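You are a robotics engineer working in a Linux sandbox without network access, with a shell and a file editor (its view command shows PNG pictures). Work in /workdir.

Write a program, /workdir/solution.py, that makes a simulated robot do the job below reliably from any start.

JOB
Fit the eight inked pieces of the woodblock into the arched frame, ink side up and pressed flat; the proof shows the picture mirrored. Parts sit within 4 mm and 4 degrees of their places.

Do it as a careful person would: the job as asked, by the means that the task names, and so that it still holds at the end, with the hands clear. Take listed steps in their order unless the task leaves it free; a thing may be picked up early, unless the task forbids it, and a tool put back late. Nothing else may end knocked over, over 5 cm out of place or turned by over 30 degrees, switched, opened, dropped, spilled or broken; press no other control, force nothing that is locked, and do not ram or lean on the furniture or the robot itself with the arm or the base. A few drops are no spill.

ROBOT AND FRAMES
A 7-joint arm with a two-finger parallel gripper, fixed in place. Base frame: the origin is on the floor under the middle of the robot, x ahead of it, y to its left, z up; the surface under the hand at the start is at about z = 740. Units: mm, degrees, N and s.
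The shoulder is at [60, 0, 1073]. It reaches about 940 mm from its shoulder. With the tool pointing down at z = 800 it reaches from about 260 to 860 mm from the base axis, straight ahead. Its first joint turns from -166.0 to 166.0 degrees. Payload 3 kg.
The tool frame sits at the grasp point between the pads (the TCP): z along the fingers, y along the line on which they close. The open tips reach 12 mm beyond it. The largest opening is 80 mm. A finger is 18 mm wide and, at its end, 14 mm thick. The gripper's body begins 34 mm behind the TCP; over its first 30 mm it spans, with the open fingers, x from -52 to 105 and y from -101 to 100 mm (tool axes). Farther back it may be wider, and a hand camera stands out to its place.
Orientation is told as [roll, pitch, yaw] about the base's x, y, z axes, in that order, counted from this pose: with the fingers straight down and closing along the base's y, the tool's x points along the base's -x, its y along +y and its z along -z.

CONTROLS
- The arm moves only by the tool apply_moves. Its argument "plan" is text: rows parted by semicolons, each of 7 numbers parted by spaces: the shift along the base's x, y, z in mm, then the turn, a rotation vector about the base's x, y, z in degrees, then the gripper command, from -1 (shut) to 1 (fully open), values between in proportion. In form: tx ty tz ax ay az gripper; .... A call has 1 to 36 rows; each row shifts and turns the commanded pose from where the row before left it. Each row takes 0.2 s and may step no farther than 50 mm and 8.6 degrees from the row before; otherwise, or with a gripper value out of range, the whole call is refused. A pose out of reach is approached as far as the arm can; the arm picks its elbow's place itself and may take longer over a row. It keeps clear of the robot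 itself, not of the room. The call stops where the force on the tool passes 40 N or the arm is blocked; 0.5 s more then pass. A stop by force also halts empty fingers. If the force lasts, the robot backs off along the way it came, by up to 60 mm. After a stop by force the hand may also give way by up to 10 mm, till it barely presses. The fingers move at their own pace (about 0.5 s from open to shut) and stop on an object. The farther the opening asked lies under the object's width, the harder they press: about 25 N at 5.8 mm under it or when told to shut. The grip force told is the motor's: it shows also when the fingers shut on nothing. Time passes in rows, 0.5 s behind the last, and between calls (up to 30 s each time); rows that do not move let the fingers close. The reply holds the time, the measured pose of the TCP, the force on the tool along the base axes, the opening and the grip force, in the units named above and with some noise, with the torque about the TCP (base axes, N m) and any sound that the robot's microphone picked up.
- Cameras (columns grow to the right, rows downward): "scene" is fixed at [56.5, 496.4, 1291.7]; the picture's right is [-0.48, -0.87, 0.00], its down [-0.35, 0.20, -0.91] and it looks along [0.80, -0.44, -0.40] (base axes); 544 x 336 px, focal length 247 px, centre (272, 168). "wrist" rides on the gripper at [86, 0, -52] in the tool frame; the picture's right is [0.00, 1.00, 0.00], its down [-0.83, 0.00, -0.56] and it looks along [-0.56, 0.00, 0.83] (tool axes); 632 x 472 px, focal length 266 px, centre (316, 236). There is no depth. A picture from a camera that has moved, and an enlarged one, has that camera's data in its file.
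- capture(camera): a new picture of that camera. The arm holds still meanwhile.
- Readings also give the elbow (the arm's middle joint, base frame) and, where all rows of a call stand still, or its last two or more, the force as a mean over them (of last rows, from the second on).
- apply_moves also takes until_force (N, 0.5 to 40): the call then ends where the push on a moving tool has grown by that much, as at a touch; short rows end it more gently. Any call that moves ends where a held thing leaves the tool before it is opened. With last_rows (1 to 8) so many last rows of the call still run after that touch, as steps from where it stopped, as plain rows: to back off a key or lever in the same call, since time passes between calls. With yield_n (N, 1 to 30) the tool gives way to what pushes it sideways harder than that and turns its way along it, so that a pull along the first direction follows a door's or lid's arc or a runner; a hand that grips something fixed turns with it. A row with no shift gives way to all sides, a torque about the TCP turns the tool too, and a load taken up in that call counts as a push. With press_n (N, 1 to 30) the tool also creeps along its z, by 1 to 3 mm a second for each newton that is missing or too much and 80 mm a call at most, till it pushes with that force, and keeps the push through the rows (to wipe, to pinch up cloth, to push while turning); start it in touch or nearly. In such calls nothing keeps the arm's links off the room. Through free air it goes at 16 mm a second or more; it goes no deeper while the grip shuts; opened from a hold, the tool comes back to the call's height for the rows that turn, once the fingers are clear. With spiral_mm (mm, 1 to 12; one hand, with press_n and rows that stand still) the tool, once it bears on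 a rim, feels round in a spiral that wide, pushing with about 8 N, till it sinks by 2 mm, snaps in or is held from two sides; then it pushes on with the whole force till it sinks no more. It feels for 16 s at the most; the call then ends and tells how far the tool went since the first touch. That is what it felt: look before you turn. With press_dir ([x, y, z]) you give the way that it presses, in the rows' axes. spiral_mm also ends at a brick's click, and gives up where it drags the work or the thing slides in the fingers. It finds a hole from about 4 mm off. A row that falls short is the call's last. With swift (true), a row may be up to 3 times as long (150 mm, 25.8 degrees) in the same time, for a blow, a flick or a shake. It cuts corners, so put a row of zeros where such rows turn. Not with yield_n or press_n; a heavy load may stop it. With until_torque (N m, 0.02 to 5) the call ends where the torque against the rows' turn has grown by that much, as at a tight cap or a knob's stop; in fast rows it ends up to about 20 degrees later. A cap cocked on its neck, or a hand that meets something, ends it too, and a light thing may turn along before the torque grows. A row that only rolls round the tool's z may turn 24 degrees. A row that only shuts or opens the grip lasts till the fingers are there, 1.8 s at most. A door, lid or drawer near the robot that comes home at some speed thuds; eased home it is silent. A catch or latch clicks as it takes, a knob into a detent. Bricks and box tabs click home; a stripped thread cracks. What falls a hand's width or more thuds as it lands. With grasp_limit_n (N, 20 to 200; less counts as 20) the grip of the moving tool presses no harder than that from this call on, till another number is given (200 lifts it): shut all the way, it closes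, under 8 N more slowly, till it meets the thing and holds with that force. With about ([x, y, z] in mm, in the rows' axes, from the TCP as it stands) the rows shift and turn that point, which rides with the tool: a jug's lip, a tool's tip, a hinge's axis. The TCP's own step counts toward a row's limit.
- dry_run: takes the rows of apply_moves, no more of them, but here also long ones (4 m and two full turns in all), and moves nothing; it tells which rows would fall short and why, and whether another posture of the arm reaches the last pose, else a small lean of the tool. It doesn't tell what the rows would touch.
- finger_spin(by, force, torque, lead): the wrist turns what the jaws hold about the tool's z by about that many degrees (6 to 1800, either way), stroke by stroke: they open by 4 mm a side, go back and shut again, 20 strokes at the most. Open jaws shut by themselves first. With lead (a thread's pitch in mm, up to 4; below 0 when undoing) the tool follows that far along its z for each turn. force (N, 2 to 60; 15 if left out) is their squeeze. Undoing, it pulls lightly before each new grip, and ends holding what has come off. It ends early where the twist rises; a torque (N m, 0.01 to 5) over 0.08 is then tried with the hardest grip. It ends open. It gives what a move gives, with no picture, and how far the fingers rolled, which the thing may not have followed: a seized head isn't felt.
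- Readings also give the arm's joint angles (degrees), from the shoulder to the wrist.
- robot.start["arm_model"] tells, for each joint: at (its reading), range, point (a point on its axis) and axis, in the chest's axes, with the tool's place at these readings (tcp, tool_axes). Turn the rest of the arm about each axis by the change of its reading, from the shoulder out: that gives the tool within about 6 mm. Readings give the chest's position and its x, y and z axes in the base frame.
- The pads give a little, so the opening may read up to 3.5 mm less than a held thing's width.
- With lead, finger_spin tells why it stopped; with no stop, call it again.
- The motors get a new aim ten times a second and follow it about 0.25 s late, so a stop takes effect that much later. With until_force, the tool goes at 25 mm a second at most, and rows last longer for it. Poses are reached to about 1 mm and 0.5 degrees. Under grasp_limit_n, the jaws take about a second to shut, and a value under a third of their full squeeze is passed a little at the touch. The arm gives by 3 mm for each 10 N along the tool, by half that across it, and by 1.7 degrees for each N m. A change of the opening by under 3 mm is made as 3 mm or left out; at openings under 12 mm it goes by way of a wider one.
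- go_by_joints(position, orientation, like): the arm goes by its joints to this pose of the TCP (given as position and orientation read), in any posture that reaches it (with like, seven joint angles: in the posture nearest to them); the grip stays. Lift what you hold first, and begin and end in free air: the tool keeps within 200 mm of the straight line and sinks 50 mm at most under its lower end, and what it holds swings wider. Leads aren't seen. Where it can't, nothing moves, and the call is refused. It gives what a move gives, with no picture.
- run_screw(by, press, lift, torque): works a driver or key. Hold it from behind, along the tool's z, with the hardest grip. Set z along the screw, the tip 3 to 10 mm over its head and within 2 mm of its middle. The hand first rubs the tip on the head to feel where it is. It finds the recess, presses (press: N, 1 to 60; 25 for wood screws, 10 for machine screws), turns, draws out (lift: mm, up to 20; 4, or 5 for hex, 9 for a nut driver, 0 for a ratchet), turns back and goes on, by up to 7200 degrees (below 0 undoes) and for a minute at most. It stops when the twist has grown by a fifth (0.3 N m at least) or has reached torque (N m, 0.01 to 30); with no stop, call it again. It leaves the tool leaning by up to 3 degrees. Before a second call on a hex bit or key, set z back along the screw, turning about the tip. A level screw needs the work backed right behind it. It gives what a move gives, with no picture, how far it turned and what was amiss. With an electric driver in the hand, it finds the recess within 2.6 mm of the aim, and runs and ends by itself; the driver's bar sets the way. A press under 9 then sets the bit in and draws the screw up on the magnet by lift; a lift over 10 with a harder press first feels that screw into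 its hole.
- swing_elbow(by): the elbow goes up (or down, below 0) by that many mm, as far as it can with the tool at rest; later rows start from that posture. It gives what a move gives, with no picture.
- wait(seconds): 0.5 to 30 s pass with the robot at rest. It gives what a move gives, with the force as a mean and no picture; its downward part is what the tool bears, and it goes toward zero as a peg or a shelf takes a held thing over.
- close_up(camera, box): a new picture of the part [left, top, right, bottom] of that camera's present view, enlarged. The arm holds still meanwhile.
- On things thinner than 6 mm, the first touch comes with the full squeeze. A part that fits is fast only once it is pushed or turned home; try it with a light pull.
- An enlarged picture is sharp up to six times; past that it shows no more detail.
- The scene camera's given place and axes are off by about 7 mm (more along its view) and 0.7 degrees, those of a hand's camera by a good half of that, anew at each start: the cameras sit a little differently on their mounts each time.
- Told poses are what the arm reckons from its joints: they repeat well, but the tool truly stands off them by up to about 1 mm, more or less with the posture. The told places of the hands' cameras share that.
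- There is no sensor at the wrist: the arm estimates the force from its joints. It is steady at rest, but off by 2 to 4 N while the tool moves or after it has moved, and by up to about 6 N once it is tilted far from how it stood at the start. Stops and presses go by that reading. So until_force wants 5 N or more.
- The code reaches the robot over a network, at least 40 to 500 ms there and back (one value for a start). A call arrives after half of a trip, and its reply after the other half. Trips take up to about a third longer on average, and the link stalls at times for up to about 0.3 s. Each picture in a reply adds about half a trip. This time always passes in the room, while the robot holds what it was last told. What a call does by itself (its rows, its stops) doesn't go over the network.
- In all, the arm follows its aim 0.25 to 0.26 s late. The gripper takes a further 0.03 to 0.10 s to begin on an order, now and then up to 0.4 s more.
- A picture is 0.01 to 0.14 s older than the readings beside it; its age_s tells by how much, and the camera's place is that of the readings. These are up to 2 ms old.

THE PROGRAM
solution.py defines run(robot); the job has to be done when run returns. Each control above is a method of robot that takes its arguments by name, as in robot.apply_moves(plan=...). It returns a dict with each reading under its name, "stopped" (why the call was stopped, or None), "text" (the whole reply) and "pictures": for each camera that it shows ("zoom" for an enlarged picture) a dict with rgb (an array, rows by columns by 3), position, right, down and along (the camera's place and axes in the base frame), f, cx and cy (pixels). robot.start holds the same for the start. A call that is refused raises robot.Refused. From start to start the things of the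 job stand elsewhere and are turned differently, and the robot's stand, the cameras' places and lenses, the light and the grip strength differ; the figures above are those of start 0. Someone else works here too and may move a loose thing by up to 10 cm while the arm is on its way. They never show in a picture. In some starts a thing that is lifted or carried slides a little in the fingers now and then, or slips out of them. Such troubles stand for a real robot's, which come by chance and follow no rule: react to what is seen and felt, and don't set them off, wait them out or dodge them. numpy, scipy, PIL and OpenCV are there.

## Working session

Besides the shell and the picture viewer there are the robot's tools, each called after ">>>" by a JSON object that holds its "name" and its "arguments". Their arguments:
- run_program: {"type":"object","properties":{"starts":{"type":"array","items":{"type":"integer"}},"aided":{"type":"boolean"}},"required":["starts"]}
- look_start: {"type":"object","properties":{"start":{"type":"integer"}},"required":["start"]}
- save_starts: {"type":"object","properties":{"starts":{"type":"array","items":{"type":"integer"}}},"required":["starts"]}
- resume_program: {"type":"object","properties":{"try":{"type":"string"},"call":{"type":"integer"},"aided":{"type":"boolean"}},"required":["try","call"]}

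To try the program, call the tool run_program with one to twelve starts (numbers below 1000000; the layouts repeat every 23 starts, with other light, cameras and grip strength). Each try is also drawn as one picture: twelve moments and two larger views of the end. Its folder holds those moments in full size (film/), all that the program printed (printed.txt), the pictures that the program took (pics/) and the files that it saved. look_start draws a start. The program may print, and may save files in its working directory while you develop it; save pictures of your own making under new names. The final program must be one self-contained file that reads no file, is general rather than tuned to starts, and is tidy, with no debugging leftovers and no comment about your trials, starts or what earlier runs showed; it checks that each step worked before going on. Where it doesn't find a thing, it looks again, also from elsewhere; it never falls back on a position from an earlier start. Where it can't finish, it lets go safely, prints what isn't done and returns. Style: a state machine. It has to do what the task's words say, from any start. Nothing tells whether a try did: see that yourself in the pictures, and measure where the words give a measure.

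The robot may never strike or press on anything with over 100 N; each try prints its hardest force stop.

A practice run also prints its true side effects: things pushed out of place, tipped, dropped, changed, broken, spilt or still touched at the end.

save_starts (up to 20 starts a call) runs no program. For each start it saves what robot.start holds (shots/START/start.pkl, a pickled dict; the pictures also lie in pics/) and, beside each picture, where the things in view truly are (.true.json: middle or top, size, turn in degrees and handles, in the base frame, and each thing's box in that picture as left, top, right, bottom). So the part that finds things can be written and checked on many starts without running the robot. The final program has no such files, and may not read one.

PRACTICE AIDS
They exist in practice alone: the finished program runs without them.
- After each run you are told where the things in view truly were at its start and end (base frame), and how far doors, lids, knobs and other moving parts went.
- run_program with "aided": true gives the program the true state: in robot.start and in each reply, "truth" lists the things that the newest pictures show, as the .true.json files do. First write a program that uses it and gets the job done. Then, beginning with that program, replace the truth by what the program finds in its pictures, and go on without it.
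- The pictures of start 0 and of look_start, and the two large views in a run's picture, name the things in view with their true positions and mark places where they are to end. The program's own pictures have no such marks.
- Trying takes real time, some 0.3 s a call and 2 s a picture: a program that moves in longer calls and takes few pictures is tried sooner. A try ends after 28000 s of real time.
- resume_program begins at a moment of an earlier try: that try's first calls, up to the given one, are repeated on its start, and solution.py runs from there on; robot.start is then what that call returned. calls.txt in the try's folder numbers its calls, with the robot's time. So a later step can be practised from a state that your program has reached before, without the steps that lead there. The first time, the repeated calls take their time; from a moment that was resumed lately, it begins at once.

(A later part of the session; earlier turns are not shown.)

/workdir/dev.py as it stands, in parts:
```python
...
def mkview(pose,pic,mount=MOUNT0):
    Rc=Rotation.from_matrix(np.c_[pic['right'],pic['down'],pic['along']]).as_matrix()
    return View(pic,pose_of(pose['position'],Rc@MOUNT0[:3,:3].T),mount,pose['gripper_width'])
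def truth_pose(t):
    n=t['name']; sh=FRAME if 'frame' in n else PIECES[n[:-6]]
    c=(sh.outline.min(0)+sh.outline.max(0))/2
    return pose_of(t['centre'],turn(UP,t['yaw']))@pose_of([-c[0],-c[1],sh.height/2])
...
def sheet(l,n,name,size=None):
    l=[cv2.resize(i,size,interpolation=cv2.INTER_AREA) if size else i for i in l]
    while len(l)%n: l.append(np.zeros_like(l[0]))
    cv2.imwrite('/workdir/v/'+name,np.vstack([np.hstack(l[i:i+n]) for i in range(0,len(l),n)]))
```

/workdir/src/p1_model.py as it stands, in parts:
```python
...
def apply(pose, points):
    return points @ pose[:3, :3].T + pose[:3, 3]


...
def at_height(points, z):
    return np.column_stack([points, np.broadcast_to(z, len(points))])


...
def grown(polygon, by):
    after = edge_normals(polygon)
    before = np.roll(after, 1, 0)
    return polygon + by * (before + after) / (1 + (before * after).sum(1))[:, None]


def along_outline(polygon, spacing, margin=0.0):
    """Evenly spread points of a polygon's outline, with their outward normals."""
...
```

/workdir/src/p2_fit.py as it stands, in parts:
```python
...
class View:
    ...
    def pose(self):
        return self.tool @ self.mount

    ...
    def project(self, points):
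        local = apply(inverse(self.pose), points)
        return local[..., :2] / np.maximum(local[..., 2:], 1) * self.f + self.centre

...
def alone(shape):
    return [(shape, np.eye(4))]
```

View /workdir/v/a.png

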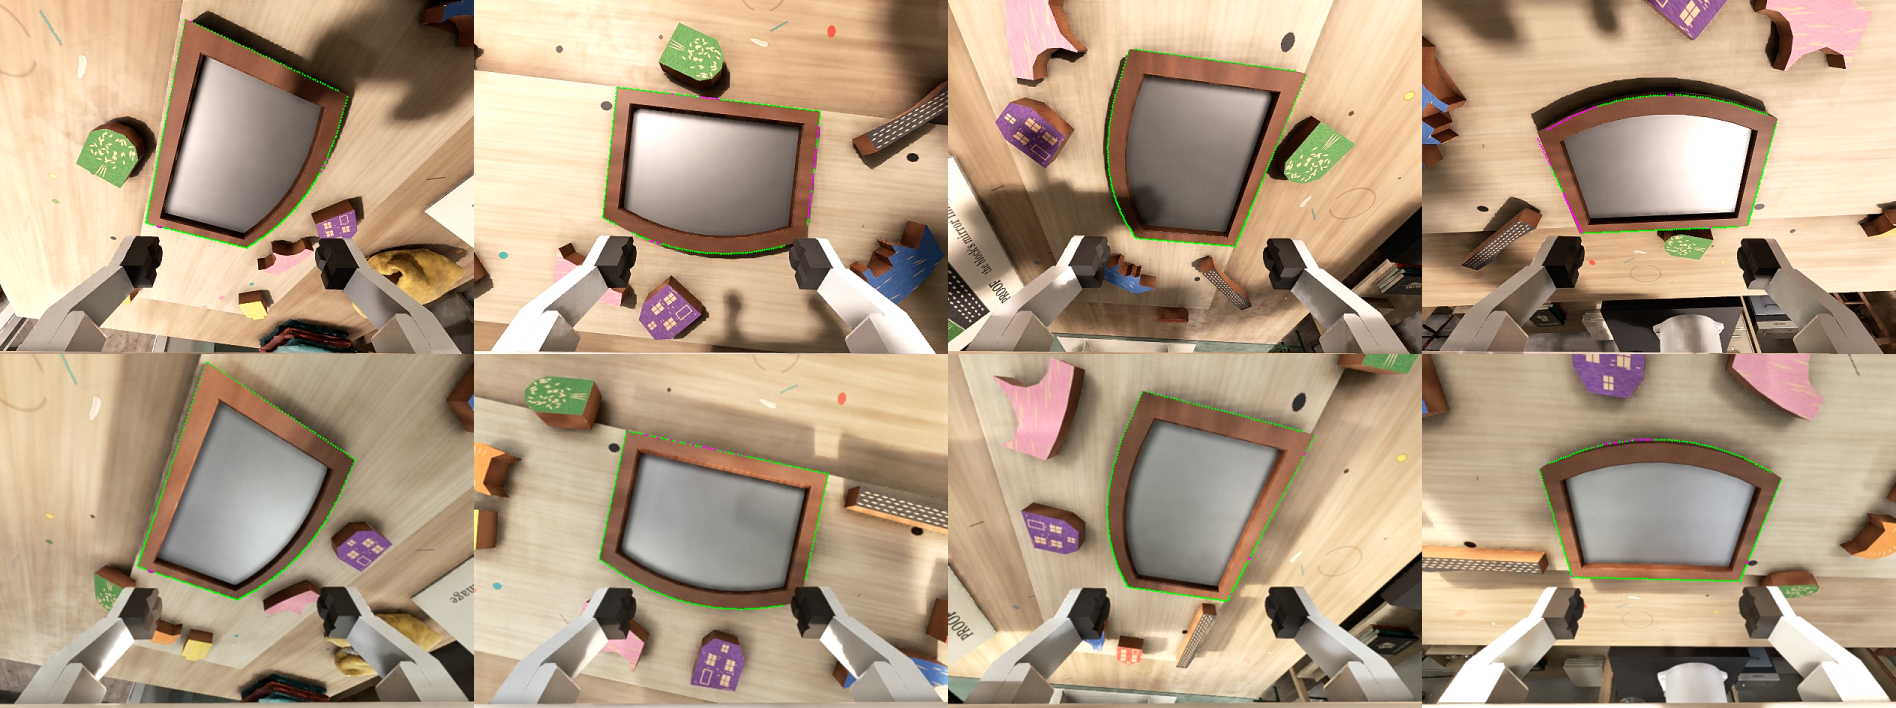

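```bash
cd /workdir; ls; ls src runs v | head -100; cat src/p1_model.py
```

```text
base.py
cal.pkl
cal12.pkl
design.py
dev.py
pics
runs
shots
show_truth.py
solution.py
src
start0
t1.py
t2.py
t3.py
t4.py
t5.py
t6.py
t7.py
t8.py
v
runs:
002_start1
004_start12
005_start12
006_start12
007_start0
007_start1
007_start10
007_start11
007_start2
007_start3
007_start4
007_start5
007_start6
007_start7
007_start8
007_start9

src:
p1_model.py
p2_fit.py

v:
a.png
b.png
frame.png
p1.png
p2.png
proof.png
proof_rect.png
proof_rect0.png
r_day.png
r_evening.png
r_frame.png
r_gabled.png
r_low.png
r_stepped.png
r_street.png
r_sun.png
r_tree.png
scene_all.png
scene_all2.png
wrist_all.png
wrist_all2.png
"""Fits the eight inked pieces of the woodblock into their arched frame.

The hand camera finds the frame and the pieces by their outlines. Each piece is
taken near its top, measured again in the fingers, lowered into its place,
pressed flat and checked. Units: mm, degrees, N. Poses are 4 x 4 matrices in the
robot's base frame.
"""
from dataclasses import dataclass

import cv2
import numpy as np
from scipy import ndimage, optimize
from scipy.spatial.transform import Rotation

# ------------------------------------------------------------------ the block

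# The block as seen from its ink side (the proof, mirrored), counter-clockwise.
ARCH = [(x, 142 - 22 * (x / 100) ** 2) for x in range(100, -101, -25)]
DISC = [(20 + 28 * np.cos(a), 96 + 28 * np.sin(a)) for a in np.linspace(0, np.pi, 9)]
BORDER = [(-100, 0), (100, 0), *ARCH]
OUTLINES = {
    "street": [(-100, 0), (100, 0), (100, 26), (46, 29), (-6, 21), (-52, 21), (-100, 25)],
    "gabled house": [(-100, 25), (-52, 21), (-52, 76), (-76, 97), (-100, 76)],
    "tree": [(46, 29), (100, 26), (100, 80), (91, 93), (75, 99), (58, 94), (46, 80)],
    "stepped house": [(-52, 21), (-6, 21), (-6, 88), (-17, 88), (-17, 101), (-41, 101),
                      (-41, 88), (-52, 88)],
    "low house": [(-6, 21), (46, 29), (46, 66), (35, 81), (5, 81), (-6, 66)],
    "day sky": [(-100, 77.8), (-97.94, 77.8), (-76, 97), (-54.06, 77.8), (-52, 77.8), (-52, 88),
                (-41, 88), (-41, 101), (-17, 101), (-17, 88), (-6, 88), *DISC[:3:-1],
                (20, 140.9), *ARCH[4:]],
    "evening sky": [(46.33, 82.6), (48.23, 82.6), (58, 94), (75, 99), (91, 93), (98.2, 82.6),
                    (100, 82.6), *ARCH[:4], (20, 140.9), *DISC[4::-1]],
    "sun": [(-6, 68.7), (-4.02, 68.7), (5, 81), (35, 81), (44.02, 68.7), (46, 68.7), (46, 80),
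            *DISC, (-6, 88)],
}
PLAY = 0.3              # each part is cut this far back from the lines above
THICKNESS = 22.0
CHAMFER = 1.5           # round the pieces' undersides and the frame's mouth
RIM_WIDTH = 18.0
FRAME_HEIGHT = 20.0
POCKET_DEPTH = 10.0

# ------------------------------------------------------------------- geometry

UP = np.array([0.0, 0.0, 1.0])


def unit(v):
    return v / np.maximum(np.linalg.norm(v, axis=-1, keepdims=True), 1e-12)


def pose_of(position=(0, 0, 0), rotation=np.eye(3)):
    pose = np.eye(4)
    pose[:3, :3], pose[:3, 3] = rotation, position
    return pose


def turn(axis, degrees):
    return Rotation.from_rotvec(unit(np.asarray(axis, float)) * degrees, degrees=True).as_matrix()


def inverse(pose):
    return pose_of(-pose[:3, :3].T @ pose[:3, 3], pose[:3, :3].T)


def apply(pose, points):
    return points @ pose[:3, :3].T + pose[:3, 3]


def shifted(pose, by):
    return pose_of(pose[:3, 3] + by, pose[:3, :3])


def step_between(a, b):
    """The shift and the rotation vector (degrees) that lead from pose a to pose b."""
    spin = Rotation.from_matrix(b[:3, :3] @ a[:3, :3].T).as_rotvec(degrees=True)
    return np.r_[b[:3, 3] - a[:3, 3], spin]


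def stepped(pose, step):
    spin = Rotation.from_rotvec(step[3:], degrees=True).as_matrix()
    return pose_of(pose[:3, 3] + step[:3], spin @ pose[:3, :3])


def distance(a, b):
    """How far two poses lie apart: (mm, degrees)."""
    step = step_between(a, b)
    return np.linalg.norm(step[:3]), np.linalg.norm(step[3:])


def tilt_of(pose):
    return np.degrees(np.arccos(np.clip(pose[2, 2], -1, 1)))


def heading_of(pose):
    return np.degrees(np.arctan2(pose[1, 0] - pose[0, 1], pose[0, 0] + pose[1, 1]))


def wrapped(degrees, lowest=-180.0):
    return (degrees - lowest) % 360 + lowest


def at_height(points, z):
    return np.column_stack([points, np.broadcast_to(z, len(points))])


def edge_normals(polygon):
    along = unit(np.roll(polygon, -1, 0) - polygon)
    return np.column_stack([along[:, 1], -along[:, 0]])


def grown(polygon, by):
    after = edge_normals(polygon)
    before = np.roll(after, 1, 0)
    return polygon + by * (before + after) / (1 + (before * after).sum(1))[:, None]


def along_outline(polygon, spacing, margin=0.0):
    """Evenly spread points of a polygon's outline, with their outward normals."""
    points, normals = [], []
    for a, b, normal in zip(polygon, np.roll(polygon, -1, 0), edge_normals(polygon)):
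        length = np.linalg.norm(b - a)
        if length > 2 * margin:
            s = np.linspace(margin, length - margin, int(length / spacing) + 2) / length
            points.append(a + s[:, None] * (b - a))
            normals.append(np.tile(normal, (len(s), 1)))
    return np.vstack(points), np.vstack(normals)


def cross2(a, b):
    return a[..., 0] * b[..., 1] - a[..., 1] * b[..., 0]


def signed_distance(polygon, points):
    """Distance of points from a polygon's outline, negative inside."""
    edge = np.roll(polygon, -1, 0) - polygon
    rel = points[:, None] - polygon
    s = np.clip((rel * edge).sum(2) / (edge * edge).sum(1), 0, 1)
    gap = np.linalg.norm(rel - s[..., None] * edge, axis=2).min(1)
    spans = (rel[..., 1] >= 0) != (rel[..., 1] >= edge[:, 1])
    crossings = (spans & ((cross2(edge, rel) > 0) == (edge[:, 1] > 0))).sum(1)
    return np.where(crossings % 2 == 1, -gap, gap)


def moments_of(shape):
    """Area, centroid and covariance of a polygon or of a mask."""
    m = cv2.moments(shape.astype(np.float32))
    covariance = np.array([[m["mu20"], m["mu11"]], [m["mu11"], m["mu02"]]]) / m["m00"]
    return m["m00"], np.array([m["m10"], m["m01"]]) / m["m00"], covariance


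class Prism:
    """A polygon, perhaps with a hole, that reaches from z = -height up to z = 0."""

    def __init__(self, outline, height, hole=None):
        self.outline, self.height, self.hole = np.asarray(outline, float), height, hole
        self.radius = np.linalg.norm(self.outline, axis=1).max()

    def plan_distance(self, points):
        gap = signed_distance(self.outline, points)
        return gap if self.hole is None else np.maximum(gap, -signed_distance(self.hole, points))

    def clearance(self, points):
        """About how far points lie from the solid, negative inside."""
        above = np.maximum(points[:, 2], -self.height - points[:, 2])
        return np.maximum(self.plan_distance(points[:, :2]), above)

    def hides(self, eye, points):
        """Which lines of sight from the eye to the points pass through the solid."""
        ray = points - eye
        dz = np.where(abs(ray[:, 2]) < 1e-9, 1e-9, ray[:, 2])
        t = np.sort([-eye[2] / dz, (-self.height - eye[2]) / dz], axis=0)
        first, last = np.maximum(t[0], 0), np.minimum(t[1], 1 - 1 / np.linalg.norm(ray, axis=1))
        start = eye[:2] + ray[:, :2] * first[:, None]
        span = (ray[:, :2] * (last - first)[:, None])[:, None]
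        hidden = self.plan_distance(start) < 0
        for loop in (self.outline, self.hole):
            if loop is not None:
                edge, rel = np.roll(loop, -1, 0) - loop, loop - start[:, None]
                det = cross2(span, edge) + 1e-12
                a, b = cross2(rel, edge) / det, cross2(rel, span) / det
                hidden |= ((a > 0) & (a < 1) & (b > 0) & (b < 1)).any(1)
        return hidden & (last > first)


class Shape(Prism):
    """A prism with sample points on the edges that a camera can find.

    Each edge point has the normals of the two faces that meet there. A "main"
    edge lies between colours that differ well, so it can be found from far off.
    """

    def __init__(self, outline, height, hole=None):
        super().__init__(outline, height, hole)
        self.points, self.tangents, self.face_a, self.face_b = (np.zeros((0, 3)) for _ in range(4))
        self.main, self.inked = np.zeros(0, bool), np.zeros(0, bool)

    def add_edges(self, points, tangents, face_a, face_b, main=False, inked=False):
        for name, rows in (("points", points), ("tangents", tangents),
                           ("face_a", face_a), ("face_b", face_b)):
            rows = np.broadcast_to(rows, points.shape)
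            setattr(self, name, np.vstack([getattr(self, name), rows]))
        self.main = np.r_[self.main, np.full(len(points), main)]
        self.inked = np.r_[self.inked, np.full(len(points), inked)]

    def add_ring(self, polygon, z, face_a, face_b, spacing, **kind):
        """An edge round a polygon; the faces' normals are given as (outward, upward)."""
        points, normals = along_outline(polygon, spacing, margin=1.2)
        faces = [unit(at_height(normals * out, up)) for out, up in (face_a, face_b)]
        self.add_edges(at_height(points, z), np.cross(UP, at_height(normals, 0)), *faces, **kind)


def piece_shape(lines):
    """The shape of a piece about its centroid, and that centroid's place in the frame."""
    outline = grown(np.array(lines, float), -PLAY)
    centre = moments_of(outline)[1]
    shape = Shape(outline - centre, THICKNESS)
    shape.add_ring(shape.outline, 0, (0, 1), (1, 0), 1.5, main=True, inked=True)
    shape.add_ring(shape.outline, CHAMFER - THICKNESS, (1, 0), (1, -1), 4)
    shape.add_ring(grown(shape.outline, -CHAMFER), -THICKNESS, (1, -1), (0, -1), 4)
    normals = at_height(edge_normals(shape.outline), 0)
    heights = np.linspace(4 - THICKNESS, -2, 5)
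    for corner, before, after in zip(shape.outline, np.roll(normals, 1, 0), normals):
        if cross2(before, after) > 0:
            shape.add_edges(at_height(np.tile(corner, (5, 1)), heights), UP, before, after)
    shape.home = pose_of([*(centre - FRAME_MIDDLE), THICKNESS - POCKET_DEPTH])
    return shape


def frame_shape():
    border = np.array(BORDER, float) - FRAME_MIDDLE
    shape = Shape(grown(border, RIM_WIDTH), FRAME_HEIGHT, hole=grown(border, PLAY))
    shape.add_ring(shape.outline, 0, (0, 1), (1, 0), 3, main=True)
    shape.add_ring(shape.outline, -FRAME_HEIGHT, (1, 0), (0, -1), 3, main=True)
    shape.add_ring(grown(shape.hole, CHAMFER), 0, (0, 1), (-1, 1), 4)
    shape.add_ring(shape.hole, -CHAMFER, (-1, 1), (-1, 0), 4)
    return shape


FRAME_MIDDLE = np.array([0.0, 71.0])
FRAME = frame_shape()
PIECES = {name: piece_shape(lines) for name, lines in OUTLINES.items()}
```

```bash
cd /workdir; cat src/p2_fit.py; cat dev.py; cat base.py; cat t8.py; cat solution.py | tail -80
```

```text
# ------------------------------------------------------- pictures and fitting

FINGER_WIDTH, FINGER_THICKNESS, FINGER_TIP = 18.0, 14.0, 12.0
PALM = -34.0            # the gripper's body begins here on the tool's z


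def hand_solids(tool, opening):
    """The fingers and the palm, a little enlarged, as (prism, pose) pairs."""
    finger = np.array([(-1, 14), (-1, -14), (8, -45), (42, -45), (38, -28), (18, -6), (16, 14)])
    finger = finger + (opening / 2, 0)
    sideways = np.array([[0, 0, 1], [1, 0, 0], [0, 1, 0]])
    solids = [(Prism(finger * (side, 1), 26), tool @ pose_of([13, 0, 0], sideways))
              for side in (1, -1)]
    palm = Prism([(-52, -101), (34, -101), (34, 101), (-52, 101)], 60)
    return solids + [(palm, tool @ pose_of([0, 0, PALM + 3]))]


def log_colour(rgb):
    """Redness, yellowness and brightness, each as a logarithm."""
    r, g, b = np.moveaxis(np.log(np.maximum(rgb, 0) + 8), -1, 0)
    return np.stack([r - g, g - b, (r + g + b) / 3], -1)


class View:
    """A picture of the hand camera, with the pose of the tool that took it."""

    def __init__(self, picture, tool, mount, opening):
        self.rgb = np.asarray(picture["rgb"], np.float32)
        self.f = picture["f"]
        self.centre = np.array([picture["cx"], picture["cy"]]) - 0.5
        self.size = np.array(self.rgb.shape[1::-1])
        self.tool, self.mount = tool, mount
        self.hand = hand_solids(tool, opening)

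    @property
    def pose(self):
        return self.tool @ self.mount

    @property
    def eye(self):
        return self.pose[:3, 3]

    def project(self, points):
        local = apply(inverse(self.pose), points)
        return local[..., :2] / np.maximum(local[..., 2:], 1) * self.f + self.centre

    def rays(self, pixels):
        return unit(at_height((pixels - self.centre) / self.f, 1)) @ self.pose[:3, :3].T

    def on_level(self, pixels, z):
        rays = self.rays(pixels)
        return self.eye + rays * ((z - self.eye[2]) / np.minimum(rays[:, 2], -0.05))[:, None]

    def sample(self, pixels, image=None):
        image = self.rgb if image is None else image
        return cv2.remap(image, pixels.astype(np.float32), None, cv2.INTER_LINEAR,
                         borderMode=cv2.BORDER_REPLICATE)

    def sees(self, points, solids=()):
        pixels = self.project(points)
        seen = ((pixels > 3) & (pixels < self.size - 4)).all(1)
        for solid, pose in (*self.hand, *solids):
            back = inverse(pose)
            seen[seen] = ~solid.hides(apply(back, self.eye), apply(back, points[seen]))
        return seen


class EdgeProbe:
    """The edge points of a shape that a view shows, each with a search line across it."""

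    def __init__(self, view, shape, pose, solids, main_only=False):
        rotation = pose[:3, :3]
        points = apply(pose, shape.points)
        sight = unit(view.eye - points)
        face_a, face_b = shape.face_a @ rotation.T, shape.face_b @ rotation.T
        a, b = (face_a * sight).sum(1), (face_b * sight).sum(1)
        use = np.where(shape.inked, a > 0.1, a * b < 0) & (shape.main | (not main_only))
        use |= shape.inked & (a < 0) & (b > 0) & (not main_only)
        self.wanted = use.sum()
        use[use] = view.sees(points[use], [(shape, pose), *solids])
        self.view, self.points = view, points[use]
        self.inked, self.main = (shape.inked & (a > 0))[use], shape.main[use]
        self.pixels = view.project(self.points)
        self.along = unit(view.project(self.points + shape.tangents[use] @ rotation.T * 0.2)
                          - self.pixels)
        self.across = self.along[:, ::-1] * (1, -1)
        outward = np.where(self.inked[:, None], face_b[use], (face_a + face_b)[use])
        side = ((view.project(self.points + outward * 0.2) - self.pixels) * self.across).sum(1)
        self.across *= np.where(side < 0, -1, 1)[:, None]
        self.mm_per_px = apply(inverse(view.pose), self.points)[:, 2] / view.f

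    def profiles(self, offsets):
        line = self.pixels[:, None] + self.across[:, None] * offsets[:, None]
        return np.mean([self.view.sample(line + self.along[:, None] * s) for s in (-1, 0, 1)], 0)

    def by_colours(self, reach):
        """Where each line passes from the shape's colours to those around it."""
        s = np.linspace(-1.5, 1.5, 37)
        offsets = s * reach
        cells = (log_colour(self.profiles(offsets)) + (1.0, 1.0, -2)) * (11, 11, 7)
        cells = np.ravel_multi_index(np.moveaxis(cells.astype(int), -1, 0), (28,) * 3, mode="clip")
        shares = []
        for weight in (np.clip(-s, 0, 1), np.clip(s, 0, 1)):
            counts = np.bincount(cells.ravel(), np.tile(weight, len(cells)), 28 ** 3)
            shares.append(ndimage.gaussian_filter(counts.reshape((28,) * 3), 0.7).ravel()[cells])
        inside = (shares[0] - shares[1]) / (shares[0] + shares[1] + 1e-6)
        gain = ndimage.correlate1d(inside, np.r_[np.ones(6), 0, -np.ones(6)] / 12, axis=1)
        best = (gain - 0.1 * s ** 2)[:, 6:-6].argmax(1) + 6
        return offsets[best], gain[np.arange(len(best)), best] > 0.25

    def by_gradient(self, reach):
        """Where the sharpest change of colour lies on each line, to a fraction of a pixel."""
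        offsets = np.arange(-reach - 3, reach + 3.01, 0.5)
        profiles = self.profiles(offsets)
        slope = np.linalg.norm(ndimage.gaussian_filter1d(profiles, 1.4, 1, order=1), axis=2) * 2
        left, middle, right = slope[:, 4:-6], slope[:, 5:-5], slope[:, 6:-4]
        offsets = offsets[5:-5]
        peaks = np.where((middle >= left) & (middle > right), middle, 0)
        best = (peaks * np.exp(-0.5 * (offsets / reach) ** 2)).argmax(1)
        pick = np.arange(len(best)), best
        bend = np.minimum(left[pick] - 2 * middle[pick] + right[pick], -1e-6)
        found = peaks[pick] > 1.5 + 0.025 * profiles.mean((1, 2))
        return offsets[best] + np.where(found, 0.25 * (left[pick] - right[pick]) / bend, 0), found

    def planes(self, offsets):
        """The normals of the planes through the eye and the edges found."""
        pixels = self.pixels + self.across * offsets[:, None]
        return unit(np.cross(self.view.rays(pixels), self.view.rays(pixels + self.along)))


@dataclass
class Fit:
    pose: np.ndarray
    match: float = 0.0      # the share of the visible main edges that lie on edges of the picture
    seen: float = 0.0       # the share of the edges that nothing hides

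    def good(self, match=0.7, seen=0.3):
        return self.match >= match and self.seen >= seen


def fit(parts, pose, views, give, slack, solids=(), anchor=None):
    """Lays a rigid group of (shape, relative pose) parts on the edges in the views.

    The pose may be off by slack mm at first. give tells how far it may leave the
    anchor pose: mm along and degrees about the base's axes.
    """
    anchor = pose if anchor is None else anchor
    stiffness = 1 / np.asarray(give, float) ** 2
    px = np.mean([np.linalg.norm(pose[:3, 3] - view.eye) / view.f for view in views])
    rough = [r for r in slack / px * np.array([1, 1, 0.7, 0.5, 0.35, 0.25, 0.15]) if r > 2.5]

    def probes(main_only):
        placed = [(shape, pose @ offset) for shape, offset in parts]
        return [EdgeProbe(view, shape, at, [*solids, *placed[:i], *placed[i + 1:]], main_only)
                for view in views for i, (shape, at) in enumerate(placed)]

    for stage, reach in enumerate(rough + [2.5, 2.0, 1.5]):
        is_rough = stage < len(rough)
        rows = []
        for probe in probes(main_only=is_rough):
            if len(probe.points) > 5:
                offsets, found = (probe.by_colours if is_rough else probe.by_gradient)(reach)
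                normals = probe.planes(offsets)
                rows.append(np.column_stack([
                    apply(inverse(pose), probe.points), normals, normals @ probe.view.eye,
                    probe.mm_per_px, np.where(probe.main, 1, 0.4)])[found])
        if sum(map(len, rows)) < 15:
            return Fit(pose)
        local, normals, level, scale, trust = np.split(np.vstack(rows), [3, 6, 7, 8], axis=1)
        noise = scale[:, 0] * (0.3 * reach if is_rough else 0.2 * reach)
        for _ in range(5):
            points = apply(pose, local)
            miss = (normals * points).sum(1) - level[:, 0]
            weight = trust[:, 0] / (noise ** 2 + miss ** 2) * 0.5
            slope = np.hstack([normals, np.radians(np.cross(points - pose[:3, 3], normals))])
            step = np.linalg.solve(slope.T * weight @ slope + np.diag(stiffness),
                                   stiffness * step_between(pose, anchor)
                                   - slope.T @ (weight * miss))
            pose = stepped(pose, step)
    hits, shown, wanted = 0, 0, 0
    for probe in probes(main_only=False):
        wanted += probe.wanted
        if len(probe.points):
            offsets, found = probe.by_gradient(2.5)
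            hits += (found & (abs(offsets) < np.maximum(0.8, 0.25 / probe.mm_per_px))).sum()
            shown += len(offsets)
    return Fit(pose, hits / max(shown, 1), shown / max(wanted, 1))


def alone(shape):
    return [(shape, np.eye(4))]

import sys,pickle,glob,time
for f in sorted(glob.glob('/workdir/src/p[1-3]_*.py')): exec(compile(open(f).read(),f,'exec'))
np.set_printoptions(precision=2,suppress=True,linewidth=200)
R0=np.diag([-1.,1.,-1.])
MOUNT0=pose_of([86,0,-52],np.array([[0,1,0],[-.827,0,-.5622],[-.5622,0,.827]]).T)
def mkview(pose,pic,mount=MOUNT0):
    Rc=Rotation.from_matrix(np.c_[pic['right'],pic['down'],pic['along']]).as_matrix()
    return View(pic,pose_of(pose['position'],Rc@MOUNT0[:3,:3].T),mount,pose['gripper_width'])
def truth_pose(t):
    n=t['name']; sh=FRAME if 'frame' in n else PIECES[n[:-6]]
    c=(sh.outline.min(0)+sh.outline.max(0))/2
    return pose_of(t['centre'],turn(UP,t['yaw']))@pose_of([-c[0],-c[1],sh.height/2])
def draw(view,items,scale=1,gain=1.2,solids=()):
    im=cv2.resize(np.clip(view.rgb[:,:,::-1]*gain,0,255).astype('u1'),None,fx=scale,fy=scale,interpolation=cv2.INTER_CUBIC)
    for sh,pose in items:
        pr=EdgeProbe(view,sh,pose,solids)
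        if not len(pr.points): continue
        off,found=pr.by_gradient(2.5)
        for p,o,f,mm in zip(pr.pixels,off,found,pr.mm_per_px):
            cv2.circle(im,tuple(np.round((p+.5)*scale-.5).astype(int)),max(1,int(scale*.6)),(0,255,0) if f and abs(o)<max(.8,.25/mm) else (255,0,255),-1)
    return im
def sheet(l,n,name,size=None):
    l=[cv2.resize(i,size,interpolation=cv2.INTER_AREA) if size else i for i in l]
    while len(l)%n: l.append(np.zeros_like(l[0]))
    cv2.imwrite('/workdir/v/'+name,np.vstack([np.hstack(l[i:i+n]) for i in range(0,len(l),n)]))
import numpy as np, pickle, time
from scipy.spatial.transform import Rotation as Rot
R0=np.diag([-1.,1.,-1.])
def rot_of(o): return Rot.from_euler('xyz',o,degrees=True).as_matrix()@R0
def rpy(r,p,y): return rot_of([r,p,y])
class Arm:
    def __init__(s,robot):
        s.r=robot; s.last=robot.start; s.p=np.array(s.last['position'],float); s.R=rot_of(s.last['orientation']); s.g=1.; s.log=[]
    def note(s,rep):
        s.last=rep; return rep
    def go(s,p,R=None,g=None,step=40,astep=8,hold=0,**kw):
        R=s.R if R is None else R
        if g is not None: s.g=g
        p0=np.array(s.last['position'],float); Ra=rot_of(s.last['orientation'])
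        d=np.array(p,float)-p0; rv=Rot.from_matrix(R@Ra.T).as_rotvec(degrees=True)
        n=int(max(1,np.ceil(np.linalg.norm(d)/step),np.ceil(np.linalg.norm(rv)/astep)))
        rows=[list(d/n)+list(rv/n)+[s.g]]*n+[[0]*6+[s.g]]*hold
        for i in range(0,len(rows),36):
            rep=s.r.apply_moves(plan='; '.join(' '.join('%.3f'%v for v in r) for r in rows[i:i+36]),**kw)
            s.note(rep)
        s.p=np.array(p,float); s.R=R
        return rep
    def snap(s,tag,box=None,cam='wrist'):
        rep=s.r.capture(camera=cam) if box is None else s.r.close_up(camera=cam,box=box)
        s.log.append((tag,box,rep)); return rep
    def save(s): pickle.dump(s.log,open('log.pkl','wb'))
from dev import *
ims=[];CAL={}
for s in range(12):
    log,T=pickle.load(open(f'runs/007_start{s}/log.pkl','rb'))
    F=truth_pose(T['arched block frame']); obs=[]
    t0=time.time()
    for tag,po,pic in log:
        if tag!='frame': continue
        v=mkview(po,pic); r=fit(alone(FRAME),F,[v],[10,10,10,2,2,5],8)
        r=fit(alone(FRAME),r.pose,[v],[10,10,10,2,2,5],1)
        obs.append((v,r))
        if s in(2,6): ims.append(draw(v,[(FRAME,r.pose)]))
    X=at_height(FRAME.outline[[0,1,2,6,10]],0)
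    def res(x):
        M=MOUNT0@stepped(np.eye(4),x[:6]); Fp=stepped(F,x[6:])
        return np.concatenate([(apply(v.tool@M@inverse(v.pose)@r.pose,X)-apply(Fp,X)).ravel() for v,r in obs])
    sol=optimize.least_squares(res,np.zeros(12))
    CAL[s]=MOUNT0@stepped(np.eye(4),sol.x[:6])
    print(s,np.array([r.match for v,r in obs]),np.array([r.seen for v,r in obs]),sol.x,'rms',sol.fun.reshape(4,-1,3).std((0,1)),round(time.time()-t0,1))
sheet(ims,4,'a.png',(474,354)); pickle.dump(CAL,open('cal.pkl','wb'))
import numpy as np, pickle, time
from scipy.spatial.transform import Rotation as Rot
R0=np.diag([-1.,1.,-1.])
def rot_of(o): return Rot.from_euler('xyz',o,degrees=True).as_matrix()@R0
def rpy(r,p,y): return rot_of([r,p,y])
class Arm:
    def __init__(s,robot):
        s.r=robot; s.last=robot.start; s.p=np.array(s.last['position'],float); s.R=rot_of(s.last['orientation']); s.g=1.; s.log=[]
    def note(s,rep):
        s.last=rep; return rep
    def go(s,p,R=None,g=None,step=40,astep=8,hold=0,**kw):
        R=s.R if R is None else R
        if g is not None: s.g=g
        p0=np.array(s.last['position'],float); Ra=rot_of(s.last['orientation'])
        d=np.array(p,float)-p0; rv=Rot.from_matrix(R@Ra.T).as_rotvec(degrees=True)
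        n=int(max(1,np.ceil(np.linalg.norm(d)/step),np.ceil(np.linalg.norm(rv)/astep)))
        rows=[list(d/n)+list(rv/n)+[s.g]]*n+[[0]*6+[s.g]]*hold
        for i in range(0,len(rows),36):
            rep=s.r.apply_moves(plan='; '.join(' '.join('%.3f'%v for v in r) for r in rows[i:i+36]),**kw)
            s.note(rep)
        s.p=np.array(p,float); s.R=R
        return rep
    def snap(s,tag,box=None,cam='wrist'):
        rep=s.r.capture(camera=cam) if box is None else s.r.close_up(camera=cam,box=box)
        s.log.append((tag,box,rep)); return rep
    def save(s): pickle.dump(s.log,open('log.pkl','wb'))
MOUNT=np.array([86.,0,-52])
def run(robot):
    a=Arm(robot)
    T={t['name']:t for t in robot.start['truth']}
    def shot(tag,box=None):
        pose={k:a.last[k] for k in('position','orientation','joint angles','gripper_width','stopped')}
        rep=robot.capture(camera='wrist') if box is None else robot.close_up(camera='wrist',box=box)
        T.update({t['name']:t for t in rep['truth']})
        pic=dict(list(rep['pictures'].values())[0]); 
        a.log.append((tag,pose,pic))
    def polar(r,az,z): return np.array([60+r*np.cos(np.radians(az)),r*np.sin(np.radians(az)),z])
    def view(tag,target,dist,yaw,pitch,box=None):
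        R=rpy(0,pitch,yaw); al=R@np.array([-.562,0,.827])
        a.go(np.array(target)-al*dist-R@MOUNT,R); shot(tag,box)
    azs=[-30,5,40,70]
    if a.p[1]>100: azs=azs[::-1]
    for az in azs:
        R=rpy(0,12,az)
        a.go(polar(500,az,1170)-R@MOUNT,R); shot('survey')
    f=T['arched block frame']['centre']; az=np.degrees(np.arctan2(f[1],f[0]-60))
    for yaw,pitch in ((-75,0),(0,34),(90,0),(170,0)):
        view('frame',[f[0],f[1],772],230,az+yaw,pitch)
    a.go(a.p,rpy(0,0,az+60))
    P=sorted([t for n,t in T.items() if n.endswith('piece')],key=lambda t:np.arctan2(t['centre'][1],t['centre'][0]-60))
    for t in P:
        c=t['centre']; az=np.degrees(np.arctan2(c[1],c[0]-60)); r=np.hypot(c[1],c[0]-60)
        view(t['name'],[c[0],c[1],770],200,az,-np.clip((r-760)*.2,0,25),[116,87,516,385] if 'street' in t['name'] else [178,133,454,339])
    pickle.dump((a.log,T),open('log.pkl','wb'))
    print(T.get('woodcut proof'),T.get('inking board'),[n for n in T if not n.endswith('piece')])
```

```bash
cd /workdir; python t8.py
```

```text
0 [0.75 0.96 0.95 1.  ] [0.81 0.97 0.84 0.9 ] [ 1.64 -2.21 -1.02 -0.69  0.21 -1.79 -0.09 -0.82  1.96  0.46 -0.32  1.11] rms [1.17 1.11 1.05] 0.2
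1 [0.96 0.99 0.98 0.6 ] [0.9  0.89 0.88 0.81] [-7.08 -1.48  1.46  0.71  0.84 -0.61  1.51 -0.45  1.77  0.36  0.69  0.48] rms [1.78 1.11 1.27] 0.2
2 [0.97 0.83 1.   0.75] [0.89 0.92 0.9  0.8 ] [-0.66 -2.03 -1.24 -0.34  0.14 -0.79 -1.51  0.52  0.67 -0.23 -0.31  0.03] rms [1.31 0.97 1.08] 0.2
3 [0.99 0.95 0.92 0.7 ] [0.88 0.9  0.9  0.78] [-1.96 -2.48  9.47 -0.66 -0.09 -0.05 -1.33  0.53 -0.3   0.18 -0.19 -0.63] rms [1.04 0.64 0.82] 0.2
4 [0.97 1.   0.99 0.75] [0.85 0.83 0.9  0.84] [-0.93 -1.6  -1.82  0.38 -0.39 -0.41  0.9  -0.15  0.17 -0.    0.16  0.37] rms [0.81 0.62 0.71] 0.2
5 [0.87 0.95 0.97 0.91] [0.88 0.9  0.9  0.81] [ 0.69 -1.11  0.1  -0.21  0.45 -0.35  0.74 -0.54  1.44  0.07 -0.18 -0.08] rms [0.23 0.3  0.18] 0.2
6 [0.99 0.94 0.99 0.93] [0.9  0.94 0.9  0.81] [ 0.41  2.39  0.76 -0.26 -0.35  0.77  0.08 -0.6   0.15  0.   -0.07 -0.24] rms [0.21 0.25 0.39] 0.2
7 [0.85 1.   0.99 0.94] [0.9  0.93 0.88 0.81] [ 2.76 -0.31 -1.55  0.78  0.09  0.6  -0.48  1.73 -2.58 -0.48  0.03 -0.73] rms [1.01 1.05 0.77] 0.2
8 [0.99 0.97 0.97 0.93] [0.9  0.94 0.9  0.81] [-2.37  3.42 -5.24  0.06 -0.51  0.29 -0.21  0.02 -0.13 -0.08  0.04 -0.29] rms [0.14 0.13 0.18] 0.2
9 [0.99 0.98 1.   0.93] [0.9  0.88 0.9  0.81] [-2.04 -6.13 -2.65 -0.47 -0.04 -0.77  0.39 -0.14  1.58  0.2   0.02  0.38] rms [0.24 0.23 0.35] 0.2
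10 [0.97 0.96 0.99 0.91] [0.88 0.91 0.9  0.81] [-0.2  -0.91 -0.97 -0.19  0.    0.08  0.26  0.28 -0.07  0.03  0.03 -0.34] rms [0.28 0.19 0.26] 0.2
11 [1.   0.99 0.64 0.98] [0.84 0.95 0.81 0.9 ] [-1.1   2.72 -4.18  0.41  0.29  0.36 -0.24 -0.81 -2.54  0.47 -0.45 -0.57] rms [0.78 1.54 1.17] 0.2
```

View /workdir/v/a.png

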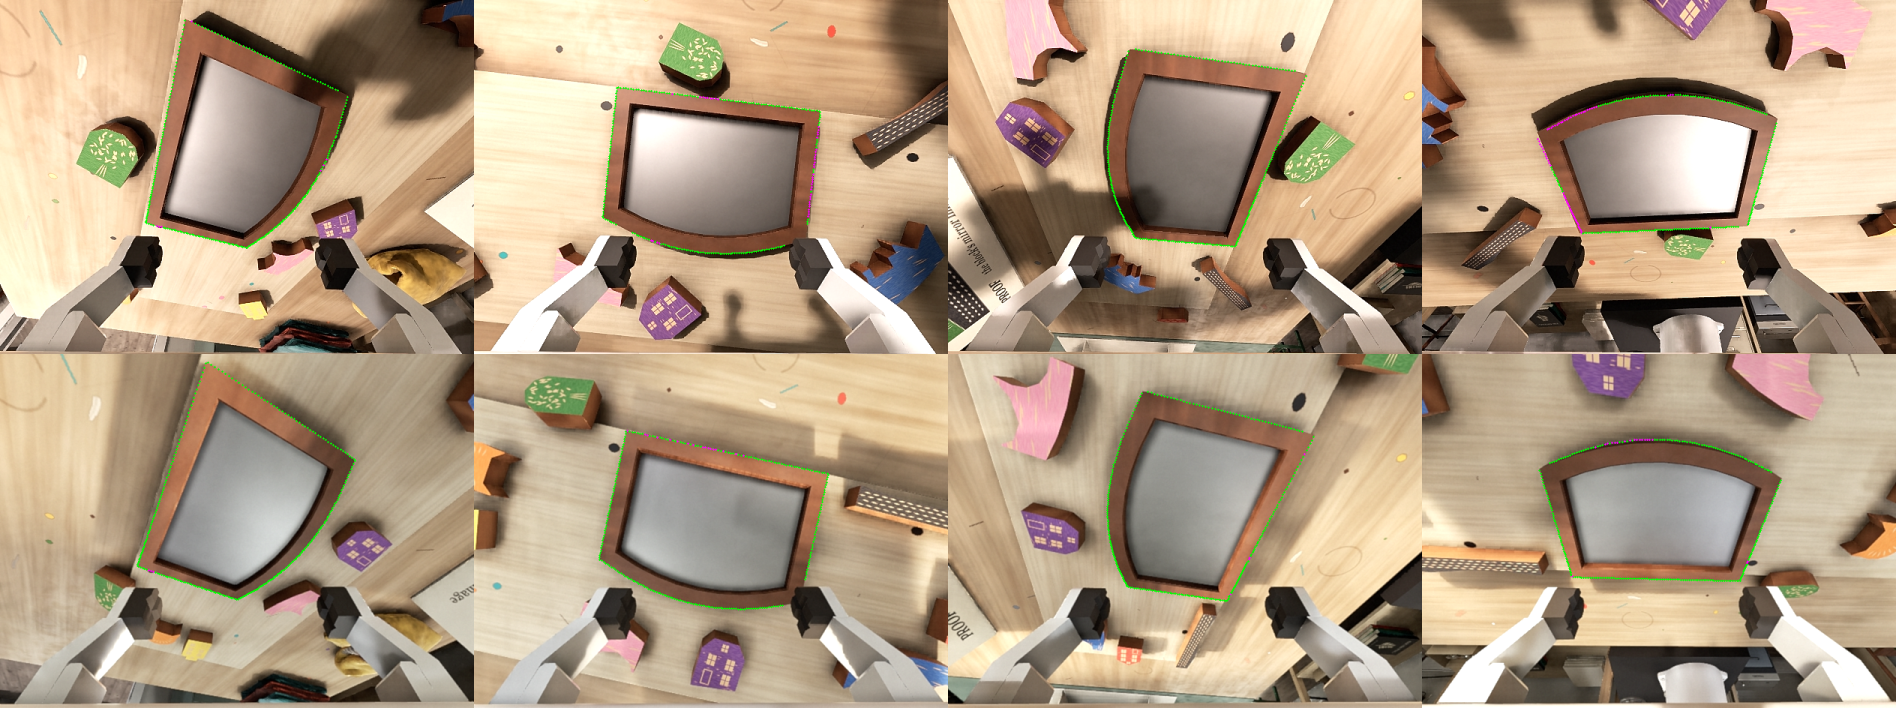

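```bash
cd /workdir; cat > t9.py <<'E'
from dev import *
CAL=pickle.load(open('cal.pkl','rb'))
ims=[]
for s in (6,8,9,10):
    log,T=pickle.load(open(f'runs/007_start{s}/log.pkl','rb'))
    F=truth_pose(T['arched block frame'])
    vs=[mkview(po,pic,CAL[s]) for tag,po,pic in log if tag=='frame']
    r=fit(alone(FRAME),F,vs,[10,10,10,2,2,5],3)
    print(s,r.match,r.pose[:3,3])
    border=np.array(BORDER,float)-FRAME_MIDDLE
    row=[]
    for v in vs:
        im=cv2.resize(np.clip(v.rgb[:,:,::-1]*1.4,0,255).astype('u1'),None,fx=8,fy=8,interpolation=cv2.INTER_CUBIC)
        for off,z,c in ((18,0,(0,255,0)),(18,-20,(0,255,255)),(1.8,0,(255,0,0)),(.3,-1.5,(255,255,0)),(.3,-10,(0,0,255))):
            P,_=along_outline(grown(border,off),4)
            for p in v.project(apply(r.pose,at_height(P,z))):
                cv2.circle(im,tuple(np.round((p+.5)*8-.5).astype(int)),2,c,-1)
        cs=v.project(apply(r.pose,at_height(border[[0,1,2,10]]*1.02,-5)))
        c=cs[np.argmin(cs[:,1])]*8
        c=np.clip(c.astype(int),200,[632*8-200,472*8-200])
        row.append(im[c[1]-190:c[1]+190,c[0]-200:c[0]+200])
    ims+=row
sheet(ims[:12],4,'a.png')
E
python t9.py
```

```text
6 0.9475620975160993 [559.98 104.52 772.12]
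8 0.9622997172478793 [567.78 100.07 771.88]
9 0.936247723132969 [562.41 -28.07 773.51]
10 0.9258920402561757 [619.37  36.24 771.88]
```

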